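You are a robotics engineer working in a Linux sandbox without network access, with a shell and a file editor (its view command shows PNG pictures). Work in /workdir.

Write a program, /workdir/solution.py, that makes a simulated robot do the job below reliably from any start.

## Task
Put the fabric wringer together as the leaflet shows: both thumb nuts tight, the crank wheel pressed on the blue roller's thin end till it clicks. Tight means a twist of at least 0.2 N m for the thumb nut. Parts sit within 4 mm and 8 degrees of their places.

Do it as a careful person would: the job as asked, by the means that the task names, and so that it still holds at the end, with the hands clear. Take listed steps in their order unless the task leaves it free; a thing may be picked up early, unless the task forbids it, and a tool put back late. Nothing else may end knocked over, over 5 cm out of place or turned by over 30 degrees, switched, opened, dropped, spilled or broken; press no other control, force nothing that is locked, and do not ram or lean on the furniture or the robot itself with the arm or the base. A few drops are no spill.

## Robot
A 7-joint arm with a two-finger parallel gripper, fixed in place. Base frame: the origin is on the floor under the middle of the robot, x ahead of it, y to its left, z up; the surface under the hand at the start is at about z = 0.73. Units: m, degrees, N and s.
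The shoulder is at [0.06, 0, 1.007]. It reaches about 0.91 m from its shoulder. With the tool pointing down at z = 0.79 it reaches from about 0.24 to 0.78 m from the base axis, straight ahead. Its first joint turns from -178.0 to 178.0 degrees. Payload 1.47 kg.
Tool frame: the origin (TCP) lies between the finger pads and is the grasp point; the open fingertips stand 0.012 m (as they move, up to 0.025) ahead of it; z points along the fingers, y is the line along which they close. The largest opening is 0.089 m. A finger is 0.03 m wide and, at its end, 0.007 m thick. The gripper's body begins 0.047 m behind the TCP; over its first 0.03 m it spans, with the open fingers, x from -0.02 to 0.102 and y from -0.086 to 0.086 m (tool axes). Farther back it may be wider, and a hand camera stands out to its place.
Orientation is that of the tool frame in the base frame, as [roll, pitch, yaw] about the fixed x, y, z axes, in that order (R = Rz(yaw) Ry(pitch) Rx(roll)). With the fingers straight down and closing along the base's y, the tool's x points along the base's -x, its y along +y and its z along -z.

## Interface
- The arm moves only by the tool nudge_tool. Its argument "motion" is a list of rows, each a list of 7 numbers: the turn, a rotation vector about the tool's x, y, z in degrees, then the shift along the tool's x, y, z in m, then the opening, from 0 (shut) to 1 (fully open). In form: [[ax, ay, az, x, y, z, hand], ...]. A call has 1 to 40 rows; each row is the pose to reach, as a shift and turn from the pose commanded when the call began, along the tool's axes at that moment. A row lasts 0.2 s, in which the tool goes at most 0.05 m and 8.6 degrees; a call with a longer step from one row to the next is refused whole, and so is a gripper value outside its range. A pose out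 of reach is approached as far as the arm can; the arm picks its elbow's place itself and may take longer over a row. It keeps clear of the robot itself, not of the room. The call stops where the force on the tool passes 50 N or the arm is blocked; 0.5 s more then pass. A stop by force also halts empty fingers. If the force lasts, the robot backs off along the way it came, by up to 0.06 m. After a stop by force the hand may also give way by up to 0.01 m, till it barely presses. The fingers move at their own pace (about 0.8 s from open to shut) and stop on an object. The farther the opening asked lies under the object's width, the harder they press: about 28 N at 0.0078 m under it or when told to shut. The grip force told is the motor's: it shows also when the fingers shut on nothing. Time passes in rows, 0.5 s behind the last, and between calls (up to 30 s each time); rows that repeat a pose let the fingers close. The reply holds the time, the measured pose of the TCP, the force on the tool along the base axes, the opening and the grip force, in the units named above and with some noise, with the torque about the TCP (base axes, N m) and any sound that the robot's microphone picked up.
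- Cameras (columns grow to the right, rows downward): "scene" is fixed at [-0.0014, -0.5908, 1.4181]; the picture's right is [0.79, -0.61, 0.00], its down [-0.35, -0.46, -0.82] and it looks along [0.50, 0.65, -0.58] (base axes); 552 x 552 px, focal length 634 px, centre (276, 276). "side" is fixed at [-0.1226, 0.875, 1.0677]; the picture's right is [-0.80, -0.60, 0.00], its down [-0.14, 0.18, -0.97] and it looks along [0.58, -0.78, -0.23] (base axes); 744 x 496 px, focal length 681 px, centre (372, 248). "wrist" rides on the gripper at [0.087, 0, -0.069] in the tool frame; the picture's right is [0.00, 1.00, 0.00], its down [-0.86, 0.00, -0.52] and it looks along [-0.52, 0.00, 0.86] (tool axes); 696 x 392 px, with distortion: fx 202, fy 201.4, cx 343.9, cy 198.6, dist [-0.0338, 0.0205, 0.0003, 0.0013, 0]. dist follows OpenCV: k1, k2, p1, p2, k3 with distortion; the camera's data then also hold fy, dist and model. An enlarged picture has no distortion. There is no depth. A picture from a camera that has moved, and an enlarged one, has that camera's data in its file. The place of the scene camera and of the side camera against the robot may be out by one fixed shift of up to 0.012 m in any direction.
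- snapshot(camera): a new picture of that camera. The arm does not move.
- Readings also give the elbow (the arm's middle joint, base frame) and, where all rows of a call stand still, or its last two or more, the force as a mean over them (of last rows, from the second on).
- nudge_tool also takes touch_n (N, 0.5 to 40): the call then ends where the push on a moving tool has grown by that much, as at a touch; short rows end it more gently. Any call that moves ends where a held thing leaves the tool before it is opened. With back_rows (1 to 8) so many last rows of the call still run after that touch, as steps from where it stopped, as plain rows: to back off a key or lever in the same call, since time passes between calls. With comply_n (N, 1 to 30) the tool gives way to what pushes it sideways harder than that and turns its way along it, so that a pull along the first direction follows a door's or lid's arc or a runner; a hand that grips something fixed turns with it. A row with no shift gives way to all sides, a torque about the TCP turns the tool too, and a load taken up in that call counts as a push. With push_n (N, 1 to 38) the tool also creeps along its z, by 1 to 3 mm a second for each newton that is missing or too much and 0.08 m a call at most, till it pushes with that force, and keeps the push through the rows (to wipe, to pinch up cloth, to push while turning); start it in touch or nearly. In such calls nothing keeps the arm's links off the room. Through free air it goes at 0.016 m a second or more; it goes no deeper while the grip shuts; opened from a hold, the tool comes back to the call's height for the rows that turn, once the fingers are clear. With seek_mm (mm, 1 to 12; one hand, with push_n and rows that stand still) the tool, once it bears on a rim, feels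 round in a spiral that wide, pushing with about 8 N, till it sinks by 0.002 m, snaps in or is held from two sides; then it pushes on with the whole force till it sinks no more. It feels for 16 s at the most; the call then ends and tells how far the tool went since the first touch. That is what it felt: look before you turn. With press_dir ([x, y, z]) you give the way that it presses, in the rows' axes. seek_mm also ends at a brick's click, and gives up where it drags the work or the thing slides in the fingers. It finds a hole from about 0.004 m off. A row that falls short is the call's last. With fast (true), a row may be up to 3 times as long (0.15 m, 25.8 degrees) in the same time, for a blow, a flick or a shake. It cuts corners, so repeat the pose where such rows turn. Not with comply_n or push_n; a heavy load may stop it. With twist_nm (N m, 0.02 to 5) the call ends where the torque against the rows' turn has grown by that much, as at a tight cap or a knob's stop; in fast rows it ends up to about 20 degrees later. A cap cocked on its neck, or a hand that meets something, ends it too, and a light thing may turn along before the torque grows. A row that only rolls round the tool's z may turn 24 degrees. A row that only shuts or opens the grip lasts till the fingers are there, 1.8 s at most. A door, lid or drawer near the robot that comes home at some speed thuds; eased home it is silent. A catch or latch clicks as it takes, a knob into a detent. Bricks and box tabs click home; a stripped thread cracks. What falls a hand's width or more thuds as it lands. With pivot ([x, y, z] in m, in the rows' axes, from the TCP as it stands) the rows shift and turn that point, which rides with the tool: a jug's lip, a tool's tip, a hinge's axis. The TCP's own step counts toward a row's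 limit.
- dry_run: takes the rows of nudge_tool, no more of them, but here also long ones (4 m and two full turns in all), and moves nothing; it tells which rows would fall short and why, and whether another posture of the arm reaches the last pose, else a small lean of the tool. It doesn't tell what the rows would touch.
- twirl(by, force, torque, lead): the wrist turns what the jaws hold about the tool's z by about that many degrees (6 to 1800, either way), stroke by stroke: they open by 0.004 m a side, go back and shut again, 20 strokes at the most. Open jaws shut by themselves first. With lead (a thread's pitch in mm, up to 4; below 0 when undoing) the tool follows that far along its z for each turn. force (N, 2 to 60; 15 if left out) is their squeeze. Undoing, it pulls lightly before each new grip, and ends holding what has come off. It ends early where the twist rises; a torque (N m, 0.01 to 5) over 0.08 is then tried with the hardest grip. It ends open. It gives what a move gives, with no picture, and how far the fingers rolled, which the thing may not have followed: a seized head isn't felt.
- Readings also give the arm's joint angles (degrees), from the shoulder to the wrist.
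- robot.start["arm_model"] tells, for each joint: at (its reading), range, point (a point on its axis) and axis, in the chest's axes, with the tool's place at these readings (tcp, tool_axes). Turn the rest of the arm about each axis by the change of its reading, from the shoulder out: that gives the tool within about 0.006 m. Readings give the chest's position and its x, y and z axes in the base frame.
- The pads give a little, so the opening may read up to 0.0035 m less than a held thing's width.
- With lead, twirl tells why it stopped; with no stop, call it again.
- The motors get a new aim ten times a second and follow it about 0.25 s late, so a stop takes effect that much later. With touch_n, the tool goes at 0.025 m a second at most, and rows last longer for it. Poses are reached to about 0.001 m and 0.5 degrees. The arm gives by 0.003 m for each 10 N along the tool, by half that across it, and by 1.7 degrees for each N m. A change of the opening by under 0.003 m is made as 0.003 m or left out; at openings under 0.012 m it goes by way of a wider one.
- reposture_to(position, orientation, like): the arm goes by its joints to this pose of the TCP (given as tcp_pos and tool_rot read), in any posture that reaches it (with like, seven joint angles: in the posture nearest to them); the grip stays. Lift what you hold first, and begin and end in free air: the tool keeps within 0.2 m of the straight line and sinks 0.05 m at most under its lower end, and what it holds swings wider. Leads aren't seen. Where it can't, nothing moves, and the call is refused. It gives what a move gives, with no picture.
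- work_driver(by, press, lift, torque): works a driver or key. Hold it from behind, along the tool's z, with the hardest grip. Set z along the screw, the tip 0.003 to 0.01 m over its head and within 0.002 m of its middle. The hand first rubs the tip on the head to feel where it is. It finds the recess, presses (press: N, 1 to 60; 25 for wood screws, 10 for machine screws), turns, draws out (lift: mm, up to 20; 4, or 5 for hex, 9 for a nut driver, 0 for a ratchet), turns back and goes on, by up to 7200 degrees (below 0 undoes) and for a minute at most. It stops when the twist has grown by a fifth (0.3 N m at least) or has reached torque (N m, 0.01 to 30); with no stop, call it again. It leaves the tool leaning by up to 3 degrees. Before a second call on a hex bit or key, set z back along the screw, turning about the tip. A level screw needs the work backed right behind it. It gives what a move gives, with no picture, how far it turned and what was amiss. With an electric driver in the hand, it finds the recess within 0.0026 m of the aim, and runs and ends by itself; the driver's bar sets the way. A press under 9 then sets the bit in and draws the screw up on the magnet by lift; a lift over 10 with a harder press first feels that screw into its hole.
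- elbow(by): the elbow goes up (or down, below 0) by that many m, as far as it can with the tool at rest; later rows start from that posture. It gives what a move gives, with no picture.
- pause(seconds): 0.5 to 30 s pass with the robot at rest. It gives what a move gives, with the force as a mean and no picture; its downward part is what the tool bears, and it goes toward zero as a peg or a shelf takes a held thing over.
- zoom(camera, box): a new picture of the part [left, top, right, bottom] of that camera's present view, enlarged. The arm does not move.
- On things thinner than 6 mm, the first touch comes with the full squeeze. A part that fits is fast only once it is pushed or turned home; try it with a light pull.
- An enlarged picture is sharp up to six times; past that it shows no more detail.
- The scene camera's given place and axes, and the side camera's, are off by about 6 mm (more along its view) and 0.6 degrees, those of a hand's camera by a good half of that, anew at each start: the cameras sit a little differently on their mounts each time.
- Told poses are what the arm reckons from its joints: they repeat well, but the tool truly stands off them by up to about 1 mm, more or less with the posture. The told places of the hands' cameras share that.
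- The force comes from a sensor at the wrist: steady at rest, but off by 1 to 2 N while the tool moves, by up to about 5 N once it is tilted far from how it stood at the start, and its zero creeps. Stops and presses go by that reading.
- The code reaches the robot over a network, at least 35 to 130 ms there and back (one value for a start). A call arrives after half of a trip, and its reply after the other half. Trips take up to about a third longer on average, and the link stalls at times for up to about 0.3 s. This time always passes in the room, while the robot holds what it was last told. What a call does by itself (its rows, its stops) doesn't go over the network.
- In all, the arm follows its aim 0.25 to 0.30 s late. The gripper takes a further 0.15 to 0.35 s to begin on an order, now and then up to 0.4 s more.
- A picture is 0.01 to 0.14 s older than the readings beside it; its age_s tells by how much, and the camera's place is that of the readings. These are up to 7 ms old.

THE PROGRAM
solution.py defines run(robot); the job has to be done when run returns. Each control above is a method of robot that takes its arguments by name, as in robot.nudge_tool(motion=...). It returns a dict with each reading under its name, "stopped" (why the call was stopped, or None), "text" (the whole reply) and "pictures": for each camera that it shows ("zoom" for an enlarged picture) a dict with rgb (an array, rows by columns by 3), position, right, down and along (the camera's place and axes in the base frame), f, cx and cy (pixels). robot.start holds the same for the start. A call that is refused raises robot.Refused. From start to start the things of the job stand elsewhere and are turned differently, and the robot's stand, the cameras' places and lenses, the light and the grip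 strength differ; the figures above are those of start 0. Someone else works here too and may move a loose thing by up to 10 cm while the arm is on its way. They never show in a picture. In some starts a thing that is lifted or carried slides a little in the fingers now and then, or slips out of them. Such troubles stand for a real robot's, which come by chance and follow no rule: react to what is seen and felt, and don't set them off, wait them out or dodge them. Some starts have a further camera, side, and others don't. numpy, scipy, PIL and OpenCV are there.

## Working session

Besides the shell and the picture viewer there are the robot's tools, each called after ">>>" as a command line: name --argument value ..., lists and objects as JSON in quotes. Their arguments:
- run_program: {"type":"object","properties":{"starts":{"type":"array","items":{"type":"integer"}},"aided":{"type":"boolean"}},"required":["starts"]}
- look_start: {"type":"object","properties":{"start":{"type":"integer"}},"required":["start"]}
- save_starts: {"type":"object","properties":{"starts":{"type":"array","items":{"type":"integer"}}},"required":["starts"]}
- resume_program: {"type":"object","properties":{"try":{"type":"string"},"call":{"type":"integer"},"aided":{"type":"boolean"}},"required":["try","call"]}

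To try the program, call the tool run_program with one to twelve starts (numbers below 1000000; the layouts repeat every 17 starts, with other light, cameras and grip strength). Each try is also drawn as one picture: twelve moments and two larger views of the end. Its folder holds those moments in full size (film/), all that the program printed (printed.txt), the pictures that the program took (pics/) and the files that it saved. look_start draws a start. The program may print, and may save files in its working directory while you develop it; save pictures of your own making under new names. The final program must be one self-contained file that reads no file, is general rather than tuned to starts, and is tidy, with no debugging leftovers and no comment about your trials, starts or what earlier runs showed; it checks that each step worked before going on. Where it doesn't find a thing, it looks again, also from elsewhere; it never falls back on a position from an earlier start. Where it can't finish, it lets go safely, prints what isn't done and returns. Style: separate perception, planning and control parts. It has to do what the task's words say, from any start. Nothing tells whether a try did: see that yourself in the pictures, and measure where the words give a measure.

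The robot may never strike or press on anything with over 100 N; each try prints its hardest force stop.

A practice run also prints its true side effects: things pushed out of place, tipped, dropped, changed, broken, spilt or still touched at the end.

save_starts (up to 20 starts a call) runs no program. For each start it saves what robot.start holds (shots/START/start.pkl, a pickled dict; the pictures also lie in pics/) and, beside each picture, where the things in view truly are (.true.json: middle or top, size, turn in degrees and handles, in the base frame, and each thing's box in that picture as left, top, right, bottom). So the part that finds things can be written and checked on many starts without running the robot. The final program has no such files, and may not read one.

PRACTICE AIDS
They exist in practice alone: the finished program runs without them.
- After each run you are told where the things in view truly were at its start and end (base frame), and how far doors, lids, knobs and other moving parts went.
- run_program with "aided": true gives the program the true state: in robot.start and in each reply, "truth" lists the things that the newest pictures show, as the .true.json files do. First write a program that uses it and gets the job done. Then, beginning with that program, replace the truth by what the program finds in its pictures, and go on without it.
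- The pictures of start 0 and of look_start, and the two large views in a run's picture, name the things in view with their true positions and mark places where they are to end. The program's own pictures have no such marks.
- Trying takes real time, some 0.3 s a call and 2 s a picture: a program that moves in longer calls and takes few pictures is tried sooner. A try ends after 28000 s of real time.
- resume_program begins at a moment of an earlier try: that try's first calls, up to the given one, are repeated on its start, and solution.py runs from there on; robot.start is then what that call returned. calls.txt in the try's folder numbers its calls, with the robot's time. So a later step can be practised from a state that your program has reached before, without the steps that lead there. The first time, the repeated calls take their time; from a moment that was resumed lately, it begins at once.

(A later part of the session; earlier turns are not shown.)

```bash
cd /workdir && cat src/70_job.py
```

```text
class Assembly:
    """Fits the parts one by one, checks each, and tries again after a setback."""

    TRIES = 8
    OFFSETS = np.array([(0, 0), (0, 0), (0, 1), (0, -1), (1, 0), (-1, 0)]) * 2 * MM
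    ASIDE = 0.085  # a wide part hides the frame from the hand camera unless it is held this far off
    THREAD, PITCH, TIGHT = 6 * MM, 1 * MM, 0.35
    PAN_FLOOR = 4 * MM

    def __init__(self, robot):
        self.arm = Arm(robot)
        self.bench = Bench(TABLE_HEIGHT)
        camera = HandCamera(robot, self.arm.tool)
        self.planner = Planner(Kinematics(robot.start), self.bench, camera.told[:3, 3])
        self.hand = Hand(self.arm, self.planner)
        self.scout = Scout(self.hand, camera)
        self.plan, self.hold, self.origin = None, None, None
        self.aims, self.attempt, self.frame_checked, self.fallen_in = [], 0, False, False
        self.home = None

    def persist(self, name, action):
        """Does a thing, anew after each setback.  Returns whether it has worked in the end."""
        for self.attempt in range(1, self.TRIES + 1):
            try:
                if self.attempt > 1:
                    self.hand.rise()
                action()
                return True
            except (Setback, self.arm.robot.Refused) as setback:
                print(f"{name}: {setback}")
                self.take_note(setback)
        return False

    def take_note(self, setback):
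        """Notes that the hand has lost its part, or else the pose at which it has failed."""
        load = self.hand.load
        if load and (isinstance(setback, Dropped) or self.arm.width < load.kind.across / 2):
            self.fallen_in = self.bench.in_frame(Item(load.kind, self.arm.tool @ load.pose))
            self.hand.load = self.bench.overturned = None
        else:
            self.planner.spurned += self.aims
        self.aims = []

    def get_ready(self):
        self.scout.calibrate(self.scout.find_frame())
        self.scout.touch_base()
        self.scout.survey(LONG_KINDS + SMALL_KINDS, least=3)
        self.bench.note_layout()

    # Taking and setting down

    def approach(self, item, plan):
        """Hovers over a part and looks.  Returns whether the plan still suits what it sees."""
        self.arm.opening = plan.opening
        outlook = self.hand.free_pose(hovering(plan.pick))
        if item.kind in SMALL_KINDS and self.planner.hidden(item, outlook):
            outlook = [*self.scout.vantages(item), outlook][0]
        before, overturned = item.pose, self.bench.overturned
        self.scout.confirm(item, outlook)
        distance, angle = gap_between(before, item.pose)
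        plan.pick = item.pose @ inverse(before) @ plan.pick
        return (distance < 8 * MM and angle < 7 and self.bench.overturned is overturned
                and self.planner.suits(item, plan))

    def take(self, item, planning):
        """Picks a part up as a planning function says.  Returns whether there was a way."""
        for _ in range(4):
            plan = planning(item)
            if plan is None:
                return False
            self.aims = [plan.pick]
            if self.approach(item, plan):
                self.plan = plan
                if self.origin is None or not self.bench.in_frame(item):
                    self.origin = plan.pick @ inverse(plan.grip.pose)
                self.hand.grip(item, plan)
                self.hold = Hold(self.hand.load, *self.scout.look_at_load())
                self.hand.load = self.hold.load
                if self.hold.looks[1].merit < 0.4 and self.attempt <= 3:
                    self.bench.loose.append(item)
                    self.hand.let_go()
                    raise Setback("it doesn't lie in the fingers as it should")
                self.hand.move(shifted(self.arm.aim, 0.02 * Z), stride=0.007)
                return True
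        raise Setback("the part doesn't keep still")

    def set_down(self, goal):
        """Puts the part that is in the fingers down at a pose on the mat."""
        above = shifted(goal @ inverse(self.hand.load.pose), 0.04 * Z)
        self.hand.travel(self.hand.free_pose(above))
        self.hand.load, _ = self.hold.review(*self.scout.look_at_load())
        tool = goal @ inverse(self.hand.load.pose)
        self.hand.move(shifted(tool, (self.arm.aim[2, 3] - tool[2, 3]) * Z))
        if not self.arm.feel(shifted(tool, 0.012 * Z), 4):
            self.arm.feel(shifted(tool, -6 * MM * Z), 3, 0.002)
        self.bench.loose.append(Item(self.hand.load.kind, goal))
        self.hand.let_go()

    def turn_over(self):
        """Lays the flat part that the fingers hold by one end down on its other face."""
        kind = self.hand.load.kind
        goal = self.planner.plan_somersault(Item(kind, self.plan.goal))
        if goal is None:
            raise Setback("there is no room to turn it over")
        arc = somersault(kind, goal)
        self.aims = arc[:1]
        self.hand.travel(self.hand.free_pose(arc[0]))
        if not self.arm.reaches(arc):
            raise Setback("the arm can't turn it over there")
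        self.hand.move(arc[0])
        self.arm.follow(arc, stride=0.01, touch_n=20)
        self.bench.overturned = None
        self.bench.loose.append(Item(kind, goal))
        self.hand.let_go()

    def fetch(self, step):
        """Gets a part for the step into the fingers, held so that it can go into its place."""
        kind = step.kind
        for _ in range(5):
            if not any(item.kind is kind for item in self.bench.loose):
                self.scout.search(kind)
            items = [item for item in self.bench.loose if item.kind is kind]
            if not items:
                raise Setback("it is nowhere to be seen")
            plans = {item: self.planner.plan_fitting(item, step) for item in items}
            item = min(items, key=lambda i: cost_of(plans[i]) - i.merit)
            if kind is WHEEL and (stance := self.planner.plan_turning(item, step)) is not None:
                self.home = self.bench.frame if self.home is None else self.home
                self.turn_wringer(stance)
                continue
            if not plans[item] and not item.seen_closely:
                self.scout.inspect(item)
            if self.take(item, lambda i: self.planner.plan_fitting(i, step)):
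                return
            overturned = kind is self.bench.overturned
            if overturned and self.take(item, self.planner.plan_overturning):
                self.plan.shifting = True
                self.turn_over()
            elif (overturned and self.take(item, self.planner.plan_bringing_out)
                  or kind in SMALL_KINDS and self.take(item, self.planner.plan_shifting)):
                self.plan.shifting = True
                self.set_down(self.plan.goal)
            elif dragging := self.planner.plan_dragging(item):
                self.aims = [dragging[0]]
                self.hand.drag(item, *dragging)
            else:
                self.scout.doubt(item)
                raise Setback("the hand can't get at it")
        raise Setback("it doesn't come to lie so that it can be fitted")

    # Fitting

    def tool_at(self, step, seat, rise):
        """The tool pose that holds the part that far out from its seat."""
        return self.bench.frame @ shifted(seat, rise * step.way) @ inverse(self.hand.load.pose)

    def rise_of(self, step, seat):
        """How far out from its seat the part in the fingers is."""
        where = inverse(self.bench.frame) @ self.arm.tool @ self.hand.load.pose
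        return (where[:3, 3] - seat[:3, 3]) @ step.way

    def watch_load(self, points=()):
        """Takes a picture of the load and the points.  A part that has slid is put back."""
        view, *holding = self.scout.look_at_load(points)
        self.hand.load, slid = self.hold.review(view, *holding)
        if slid and self.attempt <= 3:
            self.aims = []
            self.set_down(self.origin)
            raise Setback("it has slid in the fingers")
        return view

    def sight(self, step, seat):
        """Measures the frame and the part in the fingers in one picture."""
        view = self.watch_load(Item(step.kind, self.bench.frame @ seat).surroundings(0.05))
        if not self.scout.track_frame(view) and not self.frame_checked:
            self.aims = []
            self.set_down(self.origin)
            self.scout.refind_frame()
            self.frame_checked = True
            raise Setback("the frame didn't show where it was")

    def go_round(self, seat, tool):
        """Carries a small part low and beside the frame till it is abreast of its seat."""
        load, frame = self.hand.load, self.bench.frame
        x, y, _ = apply(inverse(frame) @ self.arm.tool, load.middle)
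        held = Item(load.kind, self.arm.tool @ load.pose)
        if not self.bench.in_frame(held) and x / seat[0, 3] < 0.8:
            abreast = apply(frame, (seat[0, 3], math.copysign(self.ASIDE, y), 0.03))
            stop = self.planner.within_reach(shifted(tool, abreast - apply(tool, load.middle)),
                                             self.hand.cloud())
            if stop is not None:
                self.hand.travel(stop)

    def aim_at(self, step, seat):
        """From over the frame: brings the part to just before its entry, with a look or two."""
        load, frame = self.hand.load, self.bench.frame
        start = max(step.entry, self.plan.drop) + 0.012
        near = self.tool_at(step, seat, start)
        lowest = apply(near @ load.pose, load.kind.skin)[:, 2].min()
        lookout = shifted(near, max(0, frame[2, 3] + FRAME.solid.bounds[1, 2] + 0.015 - lowest) * Z)
        if step.kind is WHEEL:
            lookout = self.tool_at(step, seat, start + 0.025)
        elif step.kind in (BAR, PAN):
            lookout = shifted(lookout, -self.ASIDE * turn(Z, crosswise(frame)) @ X)
        elif step.kind in SMALL_KINDS:
            self.go_round(seat, near)
        self.hand.travel(self.hand.free_pose(lookout))
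        self.sight(step, seat)
        near = self.tool_at(step, seat, start)
        over = pose(near[:3, 3] * (1, 1, 0) + self.arm.aim[:3, 3] * Z, self.arm.aim[:3, :3])
        self.hand.move(over, near, stride=0.01)
        if step.kind is BAR:
            self.watch_load()
        elif step.kind is not PAN:
            self.sight(step, seat)

    def line_up(self, step):
        """Chooses the way in for the part in the fingers, and aims.  Returns the seat."""
        plan, goals = self.plan, [self.bench.frame @ seat for seat in step.seats]
        _, goal, drop = self.planner.best_put(None, plan.grip, goals, step.drops)
        if goal is None:
            raise Setback("the hand can't get it to its place")
        plan.goal, plan.drop, self.aims = goal, drop, [shifted(goal @ plan.grip.pose, drop * Z)]
        seat = inverse(self.bench.frame) @ goal
        self.aim_at(step, seat)
        return seat

    def lower(self, step, seat, rise, newtons=4):
        """Goes straight on till the part is that far out from its seat, or meets something."""
        way = self.bench.frame[:3, :3] @ step.way
        target = shifted(self.arm.aim, (rise - self.rise_of(step, seat)) * way)
        self.arm.feel(target, newtons, 0.003)

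    def back_off(self, step, seat, rise):
        way = self.bench.frame[:3, :3] @ step.way
        self.hand.move(shifted(self.arm.aim, (rise - self.rise_of(step, seat)) * way), stride=0.005)

    def ease_in(self, step, seat, rise):
        """Takes the part in to a depth, guided by the edges.  Returns whether it got there."""
        self.lower(step, seat, rise)
        for newtons, seek in step.nudges:
            if self.rise_of(step, seat) > rise + step.slack:
                self.arm.push(self.bench.frame[:3, :3] @ -step.way, newtons, seek)
        return self.rise_of(step, seat) < rise + step.slack

    def enter(self, step, seat, stop):
        """Gets the part past its entry and on till it is that far out from its seat."""
        across = np.cross(step.way, Y), Y
        for number, offset in enumerate(self.OFFSETS):
            aimed, start = shifted(seat, offset @ across), max(step.entry, stop) + 5 * MM
            if number:
                self.aim_at(step, seat)
            self.hand.move(self.tool_at(step, aimed, start), stride=0.005)
            self.arm.true_up()
            stages = sorted({max(step.entry - 8 * MM - step.slack, stop), stop}, reverse=True)
            if all(self.ease_in(step, seat, rise) for rise in stages):
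                return
            self.back_off(step, seat, start)
        self.set_down(self.origin)
        self.frame_checked = False
        raise Setback("it doesn't go into its place")

    def pan_height(self):
        """Feels how much higher the pan's floor is than it ought to be."""
        height = self.scout.feel_floor() - self.PAN_FLOOR
        self.hand.rise()
        return height

    def bed_pan(self, step):
        """Slides a pan that rides on a rib, by the fingertips on its floor, till it drops in."""
        seat = Item(PAN, self.bench.frame @ step.seats[0])
        pan, radii = copy.copy(seat), [4 * MM, 6 * MM, 4 * MM]
        while 1.2 * MM < (height := self.pan_height()) < 19 * MM:
            self.bench.loose.append(pan)
            self.scout.inspect(pan)
            if height > 9 * MM:
                self.bench.overturned = PAN
                raise Setback("it lies upside down")
            if not radii:
                raise Setback("it stays on a rib")
            self.bench.loose.remove(pan)
            way, radius = (seat.middle - pan.middle) * (1, 1, 0), radii.pop()
            circle = [way + radius * turn(Z, angle) @ unit(way) for angle in range(0, 361, 45)]
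            self.scout.feel_floor()
            self.arm.rub(circle, 5)
            self.hand.rise()

    def tighten(self, seat):
        """Turns the nut that sits on its stud down till it is tight."""
        load, self.hand.load, turned = self.hand.load, None, 0
        self.arm.set_opening(NUT.across + 8 * MM)
        for _ in range(5):
            left = max(0, self.THREAD - turned / 360 * self.PITCH)
            place = apply(self.bench.frame @ seat, left * Z + self.plan.grip.pose[:3, 3])
            self.hand.move(pose(place, downward(heading(self.arm.aim[:3, 0]))))
            rolled, tight = self.arm.twirl(1080, self.PITCH, self.TIGHT)
            turned += rolled
            if tight and turned / 360 * self.PITCH > self.THREAD / 2:
                return
            if tight:
                self.arm.twirl(-turned - 540, -self.PITCH)
                self.arm.set_opening(0)
                self.hand.load = load
                raise Setback("it binds before it is down")
        raise Setback("it doesn't come tight")

    def press_home(self, step, seat):
        """Pushes the wheel along the roller's thin end till it clicks, and evens out the play."""
        for newtons in (4, 6, 8, 10, 13):
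            if not self.arm.clicked:
                self.lower(step, seat, -0.016, newtons)
        if not self.arm.clicked:
            self.back_off(step, seat, step.entry + 4 * MM)
            raise Setback("it doesn't click")
        self.back_off(step, seat, 0)

    def leave(self, step, seat):
        """Lets go of a part in its place and gets clear of it; of the wheel, along its axis."""
        part = Item(step.kind, self.bench.frame @ seat)
        self.bench.loose.append(part)
        self.hand.let_go(0.06 * self.bench.frame[:3, 0] if step.kind is WHEEL else None)
        self.bench.loose.remove(part)

    def check(self, step, fallen_in):
        """Looks whether the part sits in its place; one caught on the way counts as loose."""
        merit, stray = self.scout.sight_fitted(step)
        if merit < 0.35 and not stray:
            self.scout.refind_frame()
            merit, stray = self.scout.sight_fitted(step)
        if stray:
            self.bench.loose.append(stray)
            self.scout.inspect(stray)
            seat = self.bench.frame @ step.seats[0]
            distance, angle = gap_between(stray.nearest_likeness(seat), seat)
            if distance > 3 * MM or angle > 7:
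                raise Setback("it doesn't sit right")
            self.bench.loose.remove(stray)
        elif merit < 0.5:
            self.scout.survey([step.kind], first=self.bench.frame[:3, 3])
            if merit < 0.35 or fallen_in or not self.bench.lacks(step.kind):
                raise Setback("it isn't in its place")
        self.bench.fitted.append((step.kind, step.seats[0]))
        self.origin, self.frame_checked = None, False

    def put_in(self, step):
        """Brings the part of a step from the table into its place and lets go of it."""
        if self.hand.load and self.attempt % 3 == 0:
            self.set_down(self.origin)
        elif self.hand.load and self.plan.shifting:
            self.set_down(self.plan.goal)
        if not self.hand.load:
            self.fetch(step)
        seat = self.line_up(step)
        if step.kind is WHEEL:
            self.arm.clicked = False
            self.enter(step, seat, step.entry - 8 * MM)
            self.press_home(step, seat)
        elif step.kind is NUT:
            self.enter(step, seat, self.THREAD)
            self.tighten(seat)
        else:
            self.enter(step, seat, self.plan.drop)
            if self.plan.drop == 0 and step.kind is not PAN:
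                self.arm.push(-Z, 5)
        self.leave(step, seat)

    def fit(self, step):
        """Fits and checks a part.  One that has fallen into the frame may be in its place."""
        fallen_in, self.fallen_in = self.fallen_in, False
        if not fallen_in or step.kind in (NUT, WHEEL):
            self.put_in(step)
        if step.kind is PAN:
            self.bed_pan(step)
        self.check(step, fallen_in)

    def turn_wringer(self, goal):
        """Slides the screwed-up wringer round on the mat by its top bar."""
        self.scout.refind_frame()
        handle = self.planner.wringer_handle(goal)
        self.hand.slide(self.bench.frame @ handle, goal @ handle, BAR.across)
        self.bench.frame = self.bench.on_mat(goal)
        self.scout.refind_frame()

    def turn_back(self):
        """Turns the wringer back as it stood, drawn in by the room that the wheel takes."""
        goal = self.home @ pose(-WHEEL_ROOM * X)
        self.turn_wringer(goal)
        distance, angle = gap_between(self.bench.frame, self.home)
        if distance > 0.045 or angle > 15:
            raise Setback("it doesn't stand as before")

    def put_away(self):
        """Sets down what is still in the fingers: where it came from, or else on a free spot."""
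        load = self.hand.load
        if load and self.attempt > 1:
            spot = self.bench.free_spots(Item(load.kind, self.origin), self.attempt)[-1]
            self.set_down(shifted(self.origin, (spot - self.origin)[:3, 3] * (1, 1, 0)))
        elif load:
            self.set_down(self.origin)

    def withdraw(self):
        """Takes the hand up and away from everything."""
        self.hand.rise()
        self.hand.travel(self.hand.free_pose(self.hand.aloft(self.arm.aim)))


def run(robot):
    assembly = Assembly(robot)
    fitted = assembly.bench.fitted
    if assembly.persist("frame", assembly.get_ready):
        for step in LEAFLET:
            if not assembly.persist(step.kind.name, functools.partial(assembly.fit, step)):
                break
    if len(fitted) == len(LEAFLET):
        print("The wringer is assembled.")
    else:
        print("Not fitted:", ", ".join(step.kind.name for step in LEAFLET[len(fitted):]))
    if not assembly.persist("hand", assembly.put_away):
        print("A part is still in the fingers.")
    elif assembly.home is not None and not assembly.persist("wringer", assembly.turn_back):
        print("The wringer isn't turned back.")
    assembly.persist("hand", assembly.withdraw)
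```

```bash
cd /workdir && cat src/60_scout.py
```

```text
# ======================================================================================
# The job
# ======================================================================================

TABLE_HEIGHT = 0.73


class Scout:
    """Takes the hand camera to where things can be seen, and keeps the bench up to date."""

    # Where to look for parts: how far behind the frame, and how far to its left.
    STATIONS = [(-0.06, -0.27), (-0.08, 0), (-0.06, 0.27), (0.05, 0.15), (0.05, -0.15),
                (-0.22, -0.15), (-0.22, 0.15), (-0.05, 0.5), (-0.05, -0.5)]

    def __init__(self, hand, camera):
        self.hand, self.arm, self.camera = hand, hand.arm, camera
        self.planner, self.bench = hand.planner, hand.planner.bench
        self.shoulder = self.planner.kinematics.shoulder
        self.doubted = []

    def look(self, points):
        return self.camera.look(self.arm.tool, points)

    def look_around(self, centre, radius):
        return self.look(centre + radius * np.array([X, Y, -X, -Y]) @ self.arm.tool[:3, :3].T)

    def look_at_load(self, points=()):
        """A view of the load and the points, the tool's pose, and what may hide the load."""
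        tool = self.arm.tool
        view = self.look([*apply(tool, self.hand.load.surroundings(0.012)), *points])
        return view, tool, [self.hand.body(), *self.bench.wringer()]

    def on_bench(self, azimuth, radius):
        """The point of the mat's plane at that azimuth and distance from the shoulder."""
        return self.shoulder * (1, 1, 0) + radius * turn(Z, azimuth) @ X + self.bench.height * Z

    def stand(self, point, yaw, distance, aside=15, lean=0):
        tool = viewpoint(self.camera, point, yaw, distance, aside, lean)
        self.hand.travel(self.hand.free_pose(tool))

    def screens(self, without=None):
        """All that may hide a part from the hand camera."""
        return [*self.hand.bodies(), *self.bench.wringer(), (ARROW_PATCHES, self.bench.frame),
                *(item.body for item in self.bench.loose if item is not without)]

    # The frame

    def frame_near(self, centre, span):
        """The frame's pose, if it shows around a point from where the hand stands."""
        centre = centre * (1, 1, 0) + self.bench.height * Z
        view = self.look_around(centre + 0.05 * Z, span / 2)
        found = sifted(find(view, [FRAME], centre, span + 0.1, self.hand.bodies()))
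        return found[0].pose if found else None

    def find_frame(self):
        """Looks over the table from high up till it has seen the frame."""
        first = heading(self.arm.tool[:3, 3] - self.shoulder)
        for azimuth in np.clip(first + np.array([0, 45, -45, 90, -90]), -130, 130):
            centre = self.on_bench(azimuth, 0.45)
            self.hand.swing(viewpoint(self.camera, centre, azimuth, 0.46, 20, 15))
            view = self.look_around(centre, 1.0)
            green, table = view.colours["green"], view.colours["table"]
            for spot in colour_spots(view, FRAME, green, table, centre, 1.4)[:2]:
                self.stand(spot, heading(spot - self.shoulder), 0.37, 20, 15)
                frame = self.frame_near(spot, 0.4)
                if frame is not None:
                    return frame
        raise Setback("the frame is nowhere to be seen")

    def calibrate(self, frame):
        """Looks at the frame from three sides, to learn the camera's mount and the frame's pose."""
        looks = []
        for yaw in crosswise(frame) + np.array([75, 0, -75]):
            self.stand(frame[:3, 3], yaw, 0.34, 12)
            view = self.look(Item(FRAME, frame).surroundings(0.02))
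            looks.append((view, self.hand.body()))
        frame = self.camera.calibrate(looks, frame)
        if frame is None:
            raise Setback("the frame doesn't show as expected")
        self.bench.place_frame(frame, frame[2, 3])

    def feel_floor(self):
        """Sets the fingertips down in the frame's middle; returns how high over its base."""
        frame, height = self.bench.frame, BASE_PLATE[5] * MM + fingertip(0.02)
        touch = pose(apply(frame, height * Z), downward(crosswise(frame)))
        self.arm.opening = 0.02
        self.hand.travel(shifted(touch, 0.18 * Z))
        if not (self.arm.feel(shifted(touch, 0.02 * Z), 5)
                or self.arm.feel(shifted(touch, -0.02 * Z), 3, 0.003)):
            raise Setback("the frame isn't where it was seen")
        return self.arm.tool[2, 3] - touch[2, 3]

    def touch_base(self):
        """Feels for the frame's base plate, which tells the height that the pictures leave open."""
        error = self.feel_floor()
        self.hand.move(shifted(self.arm.aim, 0.18 * Z))
        self.camera.lower(-error)
        self.bench.place_frame(self.bench.frame, self.bench.height + error)

    def fit_frame(self, view, guess, spread, reach, added=()):
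        """The frame fitted to a view; added are (kind, seat) pairs taken to be fitted too."""
        fitted = [*self.bench.fitted, *added]
        capped = any(kind is BAR for kind, _ in fitted)
        seen = Item(CAPPED_FRAME if capped else FRAME, self.bench.on_mat(guess))
        for reach in (reach, 2 * MM):
            parts = [(kind.room, seen.pose @ at) for kind, at in fitted if kind is not BAR]
            seen = refine(seen, [view], spread, reach, [[*self.hand.bodies(), *parts]])
        seen.merit += 0.08 * capped
        return seen

    def track_frame(self, view, added=()):
        """Measures the frame's pose anew.  Returns False if it fails to show where it ought to."""
        frame, spread = self.bench.frame, (4, 4, 1, 0, 0, 0.05)
        seen = self.fit_frame(view, frame, spread, 4 * MM, added)
        if seen.share < 0.08:
            return True
        for offset in (Y, -Y, X, -X) if seen.merit < 0.7 else ():
            other = self.fit_frame(view, frame @ pose(2 * MM * offset), spread, 2 * MM, added)
            if other.merit > seen.merit + 0.05:
                seen = other
        if seen.merit > 0.44:
            self.bench.frame = seen.pose
        return seen.merit > 0.44

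    def refind_frame(self):
        """Looks for a frame that may have been moved, from one side after another."""
        frame = self.bench.frame
        near = frames_under_bar if self.bench.capped else frames_near
        for yaw in crosswise(frame) + np.array([0, 35, -35]):
            self.stand(frame[:3, 3], yaw, 0.40, 15, 10)
            view = self.look_around(frame[:3, 3], 0.24)
            seen = max((self.fit_frame(view, guess, (7, 7, 1, 0, 0, 3), 7 * MM)
                        for guess in [frame, *near(view, frame)]), key=lambda i: i.merit)
            if seen.merit > 0.5:
                self.bench.frame = seen.pose
                return
        raise Setback("the frame is nowhere to be seen")

    # The loose parts

    def record(self, found):
        """Adds what has been found to the known parts, with little trust where there was doubt."""
        found = sifted(found)
        for item in found:
            doubts = sum(np.hypot(*(item.middle - other.middle)[:2]) < 0.02
                         for other in self.doubted if other.kind is item.kind)
            if doubts:
                item.merit = 0.4 + (item.merit - 0.4) * 0.2 / doubts
        self.bench.take_in(found)

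    def note(self, view, kinds, centre, span):
        """Records the parts that a view shows on the table, the large ones first."""
        for group in ([k for k in kinds if k in LONG_KINDS], [k for k in kinds if k is WHEEL],
                      [k for k in kinds if k in SMALL_KINDS and k is not WHEEL]):
            known = [*self.hand.bodies(), *self.bench.wringer(),
                     *(i.body for i in self.bench.loose
                       if i.merit > 0.55 and i.kind.solid.radius > 0.035 and i.kind not in group)]
            self.record(find(view, group, centre, span, known))

    def survey(self, kinds, least=0, first=None):
        """Looks down from one station after another till enough parts of these kinds are known."""
        frame, outward = self.bench.frame[:3, 3], self.bench.outward
        stations = list(frame + np.array(self.STATIONS) @ (outward, np.cross(Z, outward)))
        sought = [kind for kind in LONG_KINDS if kind in kinds]
        sought += [kind for kind in SMALL_KINDS if self.bench.wanted(kind)]
        for item in self.bench.loose:
            item.stale = item.kind in sought
        for count, centre in enumerate(stations if first is None else [first, *stations]):
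            if count >= least and not any(self.bench.lacks(kind) for kind in kinds):
                return
            yaw = heading(outward + unit((centre - self.shoulder) * (1, 1, 0)) / 2)
            tool = self.planner.within_reach(viewpoint(self.camera, centre, yaw, 0.42, 15, 15),
                                             self.hand.cloud())
            if tool is not None:
                self.hand.travel(tool)
                self.note(self.look_around(centre, 0.22), sought, centre, 0.8)

    def search_wringer(self, kind):
        """Looks from both sides for a part that has fallen into the wringer or onto it."""
        frame, span = self.bench.frame, 0.3 if kind in SMALL_KINDS else 0.45
        for side in ENDS:
            point = apply(frame, side * 0.04 * Y)
            self.stand(point, crosswise(frame), 0.32, 5)
            view = self.look(Item(FRAME, frame).surroundings(span / 2 - 0.13))
            centres = [frame[:3, 3] * (1, 1, 0) + level * Z for level in self.bench.levels()]
            self.record([item for centre in centres
                         for item in find(view, [kind], centre, span, self.screens(), props=PROPS)
                         if self.bench.bears(item)])

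    def search(self, kind):
        """Looks for a part where the hand is, then all over the table, then in the wringer."""
        self.survey([kind], first=self.bench.on_mat(self.arm.tool)[:3, 3])
        if self.bench.lacks(kind):
            self.search_wringer(kind)

    def doubt(self, item):
        """Forgets a part; whatever is seen in its place again will be trusted less."""
        self.bench.loose.remove(item)
        self.doubted.append(item)

    def share_seen(self, item, tool):
        """How much of an item the wringer leaves to be seen from a pose of the tool."""
        return Sighting.of(self.camera.at(tool), *item.body, screens=self.bench.wringer()).share

    def ranked(self, options):
        """The tool poses of (cost, pose) pairs that the arm reaches, the best first."""
        costs, tools = zip(*options)
        costs = self.planner.efforts(tools, 0.02) / 4 + costs
        return [tools[index] for index in np.argsort(costs) if np.isfinite(costs[index])]

    def beside(self, item, outlook):
        """Tool poses near an outlook that give a second view of an item, the best first."""
        cloud, options = self.hand.cloud(), []
        for offset, cost in ((0.075 * Y, 0), (-0.075 * Y, 0), (-0.08 * X, 0.3)):
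            tool = shifted(outlook, outlook[:3, :3] @ offset * (1, 1, 0))
            tool = self.planner.cleared(tool, cloud)
            cost += 2 * gap_between(tool, self.arm.tool)[0] + 4 * (tool - outlook)[2, 3]
            options.append((cost - 3 * self.share_seen(item, tool), tool))
        return self.ranked(options)

    def confirm(self, item, outlook):
        """Measures a loose part from an outlook and from beside it; forgets it if it's gone."""
        views, screens = [], []
        for tool in [*self.beside(item, outlook)[:1], outlook]:
            self.hand.travel(tool)
            views.append(self.look(item.surroundings(0.025)))
            screens.append(self.screens(item))
        props = PROPS if self.bench.in_frame(item) else ()
        seen = locate(item, views, screens, self.bench.level_under(item), props)
        if seen is None or seen.kind is not item.kind:
            self.doubt(item)
            self.bench.take_in([seen] if seen else [])
            raise Setback("it isn't where it was seen")
        item.pose, item.merit = seen.nearest_likeness(item.pose), max(seen.merit, 0.9)
        item.seen_closely = True
        if item.kind is BAR:
            self.bench.overturned = BAR if shows_underside(item, views, screens) else None
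        for other in self.bench.loose:
            if other is not item:
                self.touch_up(other, views[-1])

    def touch_up(self, item, view):
        """Corrects the pose of a loose part that happens to show well in a view."""
        if view.shows(view.project(item.surroundings(0))).all():
            again = refine(item, [view], (2, 2, 0.5, 0, 0, 4), 3 * MM, [self.screens(item)])
            if again.merit > 0.6 and again.share > 0.7:
                item.pose = again.pose

    def vantages(self, item):
        """Tool poses from which much of a part in or by the wringer shows, the best first."""
        cloud, here, options = self.hand.cloud(), heading(self.arm.tool[:3, 0]), []
        middle = self.bench.frame[:3, 3] * (1, 1, 0) + item.middle * Z
        if item.kind in LONG_KINDS:
            yaws = heading(item.anchor()[:3, 1]) + np.array([0, -25, 25, 180, 155, 205])
            stands = itertools.product(yaws, (0,), (26, 10, -3))
        else:
            stands = itertools.product(here + np.array([0, 90, -90, 180]), (0, 0.7), (15,))
        for yaw, inward, aside in stands:
            point = item.middle + inward * (middle - item.middle)
            tool = self.planner.cleared(viewpoint(self.camera, point, yaw, 0.22, aside), cloud)
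            cost = abs(wrap(yaw - here)) / 300 + inward / 10 - aside / 200
            options.append((cost - 2 * self.share_seen(item, tool), tool))
        return self.ranked(options)

    def inspect(self, item):
        """Measures a loose part from where it shows well."""
        self.confirm(item, [*self.vantages(item), self.arm.aim][0])

    def sight_fitted(self, step):
        """How surely the part of a step shows in its seat, and where else it seems to be caught."""
        kind, seat, looks = step.kind, step.seats[0], []
        for tool in self.vantages(Item(kind, self.bench.frame @ seat))[:3]:
            self.hand.travel(tool)
            view = self.look(Item(kind, self.bench.frame @ seat).surroundings(0.04))
            self.track_frame(view, [(kind, seat)])
            frame, screens = self.bench.frame, [*self.hand.bodies(), *self.bench.wringer()]
            seated = recognise(Item(kind, frame @ seat), view, screens, step.play)
            amiss = max((recognise(Item(kind, frame @ at), view, screens, (2, 2, 1.5, 3, 3, 3))
                         for at in step.mishaps()), key=lambda item: item.merit)
            looks.append((seated, amiss))
            lead = sum(seated.merit + 0.12 - amiss.merit for seated, amiss in looks)
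            if seated.merit > 0.6 and lead > 0:
                break
        seated, amiss = (max(items, key=lambda item: item.merit) for items in zip(*looks))
        return seated.merit, amiss if lead < 0 and amiss.merit > 0.55 else None
```

>>> run_program --starts '[146,147,148,149]' --aided true

```text
start 146: the program ran to its end; ended at 613 s after 327 calls; force stops 0; side effects: none; picture: runs/061_start146/film.png
truly, at the start (base frame, m): wringer frame middle [0.477, 0.431, 0.819], turned -45.0 degrees; drip pan middle [0.666, 0.155, 0.747], turned -45.0 degrees; blue drive roller middle [0.262, 0.634, 0.764], turned -135.0 degrees; white roller middle [0.306, 0.692, 0.764], turned -135.0 degrees; top bar middle [0.184, 0.571, 0.745], turned -45.0 degrees; brass bearing middle [0.345, 0.434, 0.748], turned -169.0 degrees; pressure block middle [0.307, 0.472, 0.752], turned 139.0 degrees; red spring middle [0.415, 0.336, 0.749], turned 64.0 degrees; guide rod middle [0.706, 0.236, 0.757], turned 45.0 degrees; brass bearing middle [0.435, 0.162, 0.748], turned -165.0 degrees; pressure block middle [0.349, 0.267, 0.752], turned -176.0 degrees; red spring middle [0.305, 0.326, 0.749], turned -7.0 degrees; guide rod middle [0.74, 0.269, 0.757], turned 45.0 degrees; thumb nut middle [0.377, 0.374, 0.746], turned 179.0 degrees; thumb nut middle [0.559, 0.128, 0.746], turned -45.0 degrees; crank wheel middle [0.623, 0.056, 0.767], turned -45.0 degrees
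truly, at the end (base frame, m): wringer frame middle [0.477, 0.431, 0.819], turned -45.0 degrees; drip pan middle [0.516, 0.391, 0.765], turned 33.0 degrees; blue drive roller middle [0.262, 0.634, 0.764], turned -135.0 degrees; white roller middle [0.306, 0.692, 0.764], turned -135.0 degrees; top bar middle [0.184, 0.571, 0.745], turned -45.0 degrees; brass bearing middle [0.345, 0.434, 0.748], turned -169.0 degrees; pressure block middle [0.307, 0.472, 0.752], turned 139.0 degrees; red spring middle [0.415, 0.336, 0.749], turned 64.0 degrees; guide rod middle [0.706, 0.236, 0.757], turned 45.0 degrees; brass bearing middle [0.435, 0.162, 0.748], turned -165.0 degrees; pressure block middle [0.349, 0.267, 0.752], turned -176.0 degrees; red spring middle [0.305, 0.326, 0.749], turned -7.0 degrees; guide rod middle [0.74, 0.269, 0.757], turned 45.0 degrees; thumb nut middle [0.377, 0.374, 0.746], turned 179.0 degrees; thumb nut middle [0.559, 0.128, 0.746], turned -45.0 degrees; crank wheel middle [0.623, 0.056, 0.767], turned -45.0 degrees
drip pan: the part left the fingers
drip pan: it isn't in its place
drip pan: it isn't where it was seen
drip pan: the hand can't get at it
drip pan: the hand can't get at it
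drip pan: the hand can't get at it
drip pan: the hand can't get at it
drip pan: it isn't where it was seen
Not fitted: drip pan, bearing, bearing, blue roller, white roller, pressure block, pressure block, spring, spring, top bar, thumb nut, thumb nut, guide rod, guide rod, crank wheel
real 605 cpu 179

start 147: the program ran to its end; ended at 1183 s after 690 calls; force stops 0; side effects: none; picture: runs/061_start147/film.png
truly, at the start (base frame, m): wringer frame middle [0.638, 0.02, 0.819], turned -90.0 degrees; drip pan middle [0.578, -0.31, 0.747], turned -90.0 degrees; blue drive roller middle [0.628, 0.315, 0.764], turned -180.0 degrees; white roller middle [0.7, 0.325, 0.764], turned -180.0 degrees; top bar middle [0.528, 0.325, 0.745], turned -90.0 degrees; brass bearing middle [0.44, 0.068, 0.748], turned 88.0 degrees; pressure block middle [0.608, -0.131, 0.752], turned -12.0 degrees; red spring middle [0.436, -0.01, 0.749], turned -144.0 degrees; guide rod middle [0.663, -0.28, 0.757], turned 0.0 degrees; brass bearing middle [0.537, 0.134, 0.748], turned -62.0 degrees; pressure block middle [0.433, 0.108, 0.752], turned -115.0 degrees; red spring middle [0.571, -0.131, 0.749], turned -43.0 degrees; guide rod middle [0.711, -0.28, 0.757], turned 0.0 degrees; thumb nut middle [0.49, 0.043, 0.746], turned -26.0 degrees; thumb nut middle [0.417, -0.133, 0.746], turned 32.0 degrees; crank wheel middle [0.478, -0.35, 0.767], turned -90.0 degrees
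truly, at the end (base frame, m): wringer frame middle [0.638, 0.02, 0.819], turned -90.0 degrees; drip pan middle [0.637, 0.019, 0.76], turned 90.0 degrees; blue drive roller middle [0.638, 0.01, 0.791], turned 0.0 degrees; white roller middle [0.83, 0.214, 0.748], turned 9.0 degrees; top bar middle [0.528, 0.325, 0.745], turned -90.0 degrees; brass bearing middle [0.638, 0.125, 0.775], turned -89.0 degrees; pressure block middle [0.608, -0.131, 0.752], turned -12.0 degrees; red spring middle [0.436, -0.01, 0.749], turned -144.0 degrees; guide rod middle [0.663, -0.28, 0.757], turned 0.0 degrees; brass bearing middle [0.638, -0.085, 0.775], turned -90.0 degrees; pressure block middle [0.433, 0.108, 0.752], turned -115.0 degrees; red spring middle [0.571, -0.131, 0.749], turned -43.0 degrees; guide rod middle [0.711, -0.28, 0.757], turned 0.0 degrees; thumb nut middle [0.49, 0.043, 0.746], turned -26.0 degrees; thumb nut middle [0.417, -0.133, 0.746], turned 32.0 degrees; crank wheel middle [0.478, -0.35, 0.767], turned -90.0 degrees
drip pan: the part left the fingers
drip pan: it isn't in its place
drip pan: the hand can't get at it
bearing: it has slid in the fingers
blue roller: the part left the fingers
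blue roller: it isn't in its place
white roller: the part left the fingers
white roller: it isn't in its place
white roller: the hand can't get at it
white roller: it is nowhere to be seen
white roller: the hand can't get at it
white roller: the hand can't get at it
white roller: it is nowhere to be seen
white roller: the hand can't get at it
Not fitted: white roller, pressure block, pressure block, spring, spring, top bar, thumb nut, thumb nut, guide rod, guide rod, crank wheel
real 1136 cpu 230

start 148: the program ran to its end; ended at 2708 s after 1287 calls; force stops 0; side effects: wr bridge was dropped, not set down; wr roller was dropped, not set down; wr drive was dropped, not set down; picture: runs/061_start148/film.png
truly, at the start (base frame, m): wringer frame middle [0.494, 0.342, 0.819], turned 41.0 degrees; drip pan middle [0.628, 0.119, 0.747], turned -45.0 degrees; blue drive roller middle [0.221, 0.596, 0.764], turned -135.0 degrees; white roller middle [0.265, 0.654, 0.764], turned -135.0 degrees; top bar middle [0.144, 0.532, 0.745], turned -45.0 degrees; brass bearing middle [0.269, 0.371, 0.748], turned -42.0 degrees; pressure block middle [0.363, 0.419, 0.752], turned -179.0 degrees; red spring middle [0.377, 0.185, 0.749], turned -125.0 degrees; guide rod middle [0.667, 0.2, 0.757], turned 45.0 degrees; brass bearing middle [0.332, 0.344, 0.748], turned 23.0 degrees; pressure block middle [0.294, 0.404, 0.752], turned 28.0 degrees; red spring middle [0.521, 0.231, 0.749], turned 146.0 degrees; guide rod middle [0.701, 0.234, 0.757], turned 45.0 degrees; thumb nut middle [0.237, 0.308, 0.746], turned 175.0 degrees; thumb nut middle [0.521, 0.091, 0.746], turned -45.0 degrees; crank wheel middle [0.585, 0.02, 0.767], turned -45.0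 degrees
truly, at the end (base frame, m): wringer frame middle [0.494, 0.342, 0.819], turned 41.0 degrees; drip pan middle [0.494, 0.342, 0.76], turned 42.0 degrees; blue drive roller middle [0.503, 0.349, 0.791], turned 131.0 degrees; white roller middle [0.493, 0.343, 0.827], turned -49.0 degrees; top bar middle [0.494, 0.342, 0.879], turned 41.0 degrees; brass bearing middle [0.414, 0.273, 0.775], turned 41.0 degrees; red spring middle [0.573, 0.411, 0.862], turned 177.0 degrees; guide rod middle [0.626, 0.222, 0.755], turned -119.0 degrees; brass bearing middle [0.573, 0.412, 0.775], turned -139.0 degrees; pressure block middle [0.415, 0.272, 0.847], turned -139.0 degrees; red spring middle [0.415, 0.272, 0.862], turned 92.0 degrees; guide rod middle [0.464, 0.377, 0.809], turned -49.0 degrees; thumb nut middle [0.561, 0.425, 0.892], turned 129.0 degrees; thumb nut middle [0.426, 0.26, 0.892], turned -32.0 degrees; crank wheel middle [0.585, 0.02, 0.767], turned -45.0 degrees; beige work board middle [0.405, 0.363, 0.734], turned -45.0 degrees
drip pan: the part left the fingers
bearing: it has slid in the fingers
blue roller: the part left the fingers
white roller: the part left the fingers
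white roller: it isn't in its place
white roller: it isn't where it was seen
white roller: it doesn't come to lie so that it can be fitted
pressure block: it isn't where it was seen
top bar: the part left the fingers
guide rod: the part left the fingers
guide rod: the hand can't get at it
guide rod: the hand can't get at it
guide rod: it isn't where it was seen
guide rod: the hand can't get at it
guide rod: the hand can't get at it
guide rod: it isn't where it was seen
guide rod: it isn't where it was seen
guide rod: it isn't where it was seen
Not fitted: guide rod, crank wheel
real 3294 cpu 725

start 149: the program ran to its end; ended at 600 s after 315 calls; force stops 0; side effects: none; picture: runs/061_start149/film.png
truly, at the start (base frame, m): wringer frame middle [0.438, 0.408, 0.819], turned -46.0 degrees; drip pan middle [0.626, 0.13, 0.747], turned -46.0 degrees; blue drive roller middle [0.225, 0.612, 0.764], turned -136.0 degrees; white roller middle [0.269, 0.669, 0.764], turned -136.0 degrees; top bar middle [0.146, 0.549, 0.745], turned -46.0 degrees; brass bearing middle [0.489, 0.233, 0.748], turned 63.0 degrees; pressure block middle [0.253, 0.378, 0.752], turned 126.0 degrees; red spring middle [0.302, 0.23, 0.749], turned 148.0 degrees; guide rod middle [0.666, 0.211, 0.757], turned 44.0 degrees; brass bearing middle [0.261, 0.295, 0.748], turned 93.0 degrees; pressure block middle [0.324, 0.344, 0.752], turned -77.0 degrees; red spring middle [0.422, 0.255, 0.749], turned -41.0 degrees; guide rod middle [0.7, 0.245, 0.757], turned 44.0 degrees; thumb nut middle [0.398, 0.322, 0.746], turned 37.0 degrees; thumb nut middle [0.35, 0.183, 0.746], turned 83.0 degrees; crank wheel middle [0.583, 0.032, 0.767], turned -46.0 degrees
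truly, at the end (base frame, m): wringer frame middle [0.438, 0.408, 0.819], turned -46.0 degrees; drip pan middle [0.464, 0.366, 0.765], turned 45.0 degrees; blue drive roller middle [0.225, 0.612, 0.764], turned -136.0 degrees; white roller middle [0.269, 0.669, 0.764], turned -136.0 degrees; top bar middle [0.146, 0.549, 0.745], turned -46.0 degrees; brass bearing middle [0.489, 0.233, 0.748], turned 63.0 degrees; pressure block middle [0.253, 0.378, 0.752], turned 126.0 degrees; red spring middle [0.302, 0.23, 0.749], turned 148.0 degrees; guide rod middle [0.666, 0.211, 0.757], turned 44.0 degrees; brass bearing middle [0.261, 0.295, 0.748], turned 93.0 degrees; pressure block middle [0.324, 0.344, 0.752], turned -77.0 degrees; red spring middle [0.422, 0.255, 0.749], turned -41.0 degrees; guide rod middle [0.7, 0.245, 0.757], turned 44.0 degrees; thumb nut middle [0.396, 0.322, 0.746], turned 33.0 degrees; thumb nut middle [0.35, 0.183, 0.746], turned 83.0 degrees; crank wheel middle [0.583, 0.032, 0.767], turned -46.0 degrees
drip pan: the part left the fingers
drip pan: it isn't where it was seen
drip pan: the hand can't get at it
drip pan: the hand can't get at it
drip pan: it is nowhere to be seen
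drip pan: the hand can't get at it
drip pan: it isn't where it was seen
drip pan: it is nowhere to be seen
Not fitted: drip pan, bearing, bearing, blue roller, white roller, pressure block, pressure block, spring, spring, top bar, thumb nut, thumb nut, guide rod, guide rod, crank wheel
real 583 cpu 164
```

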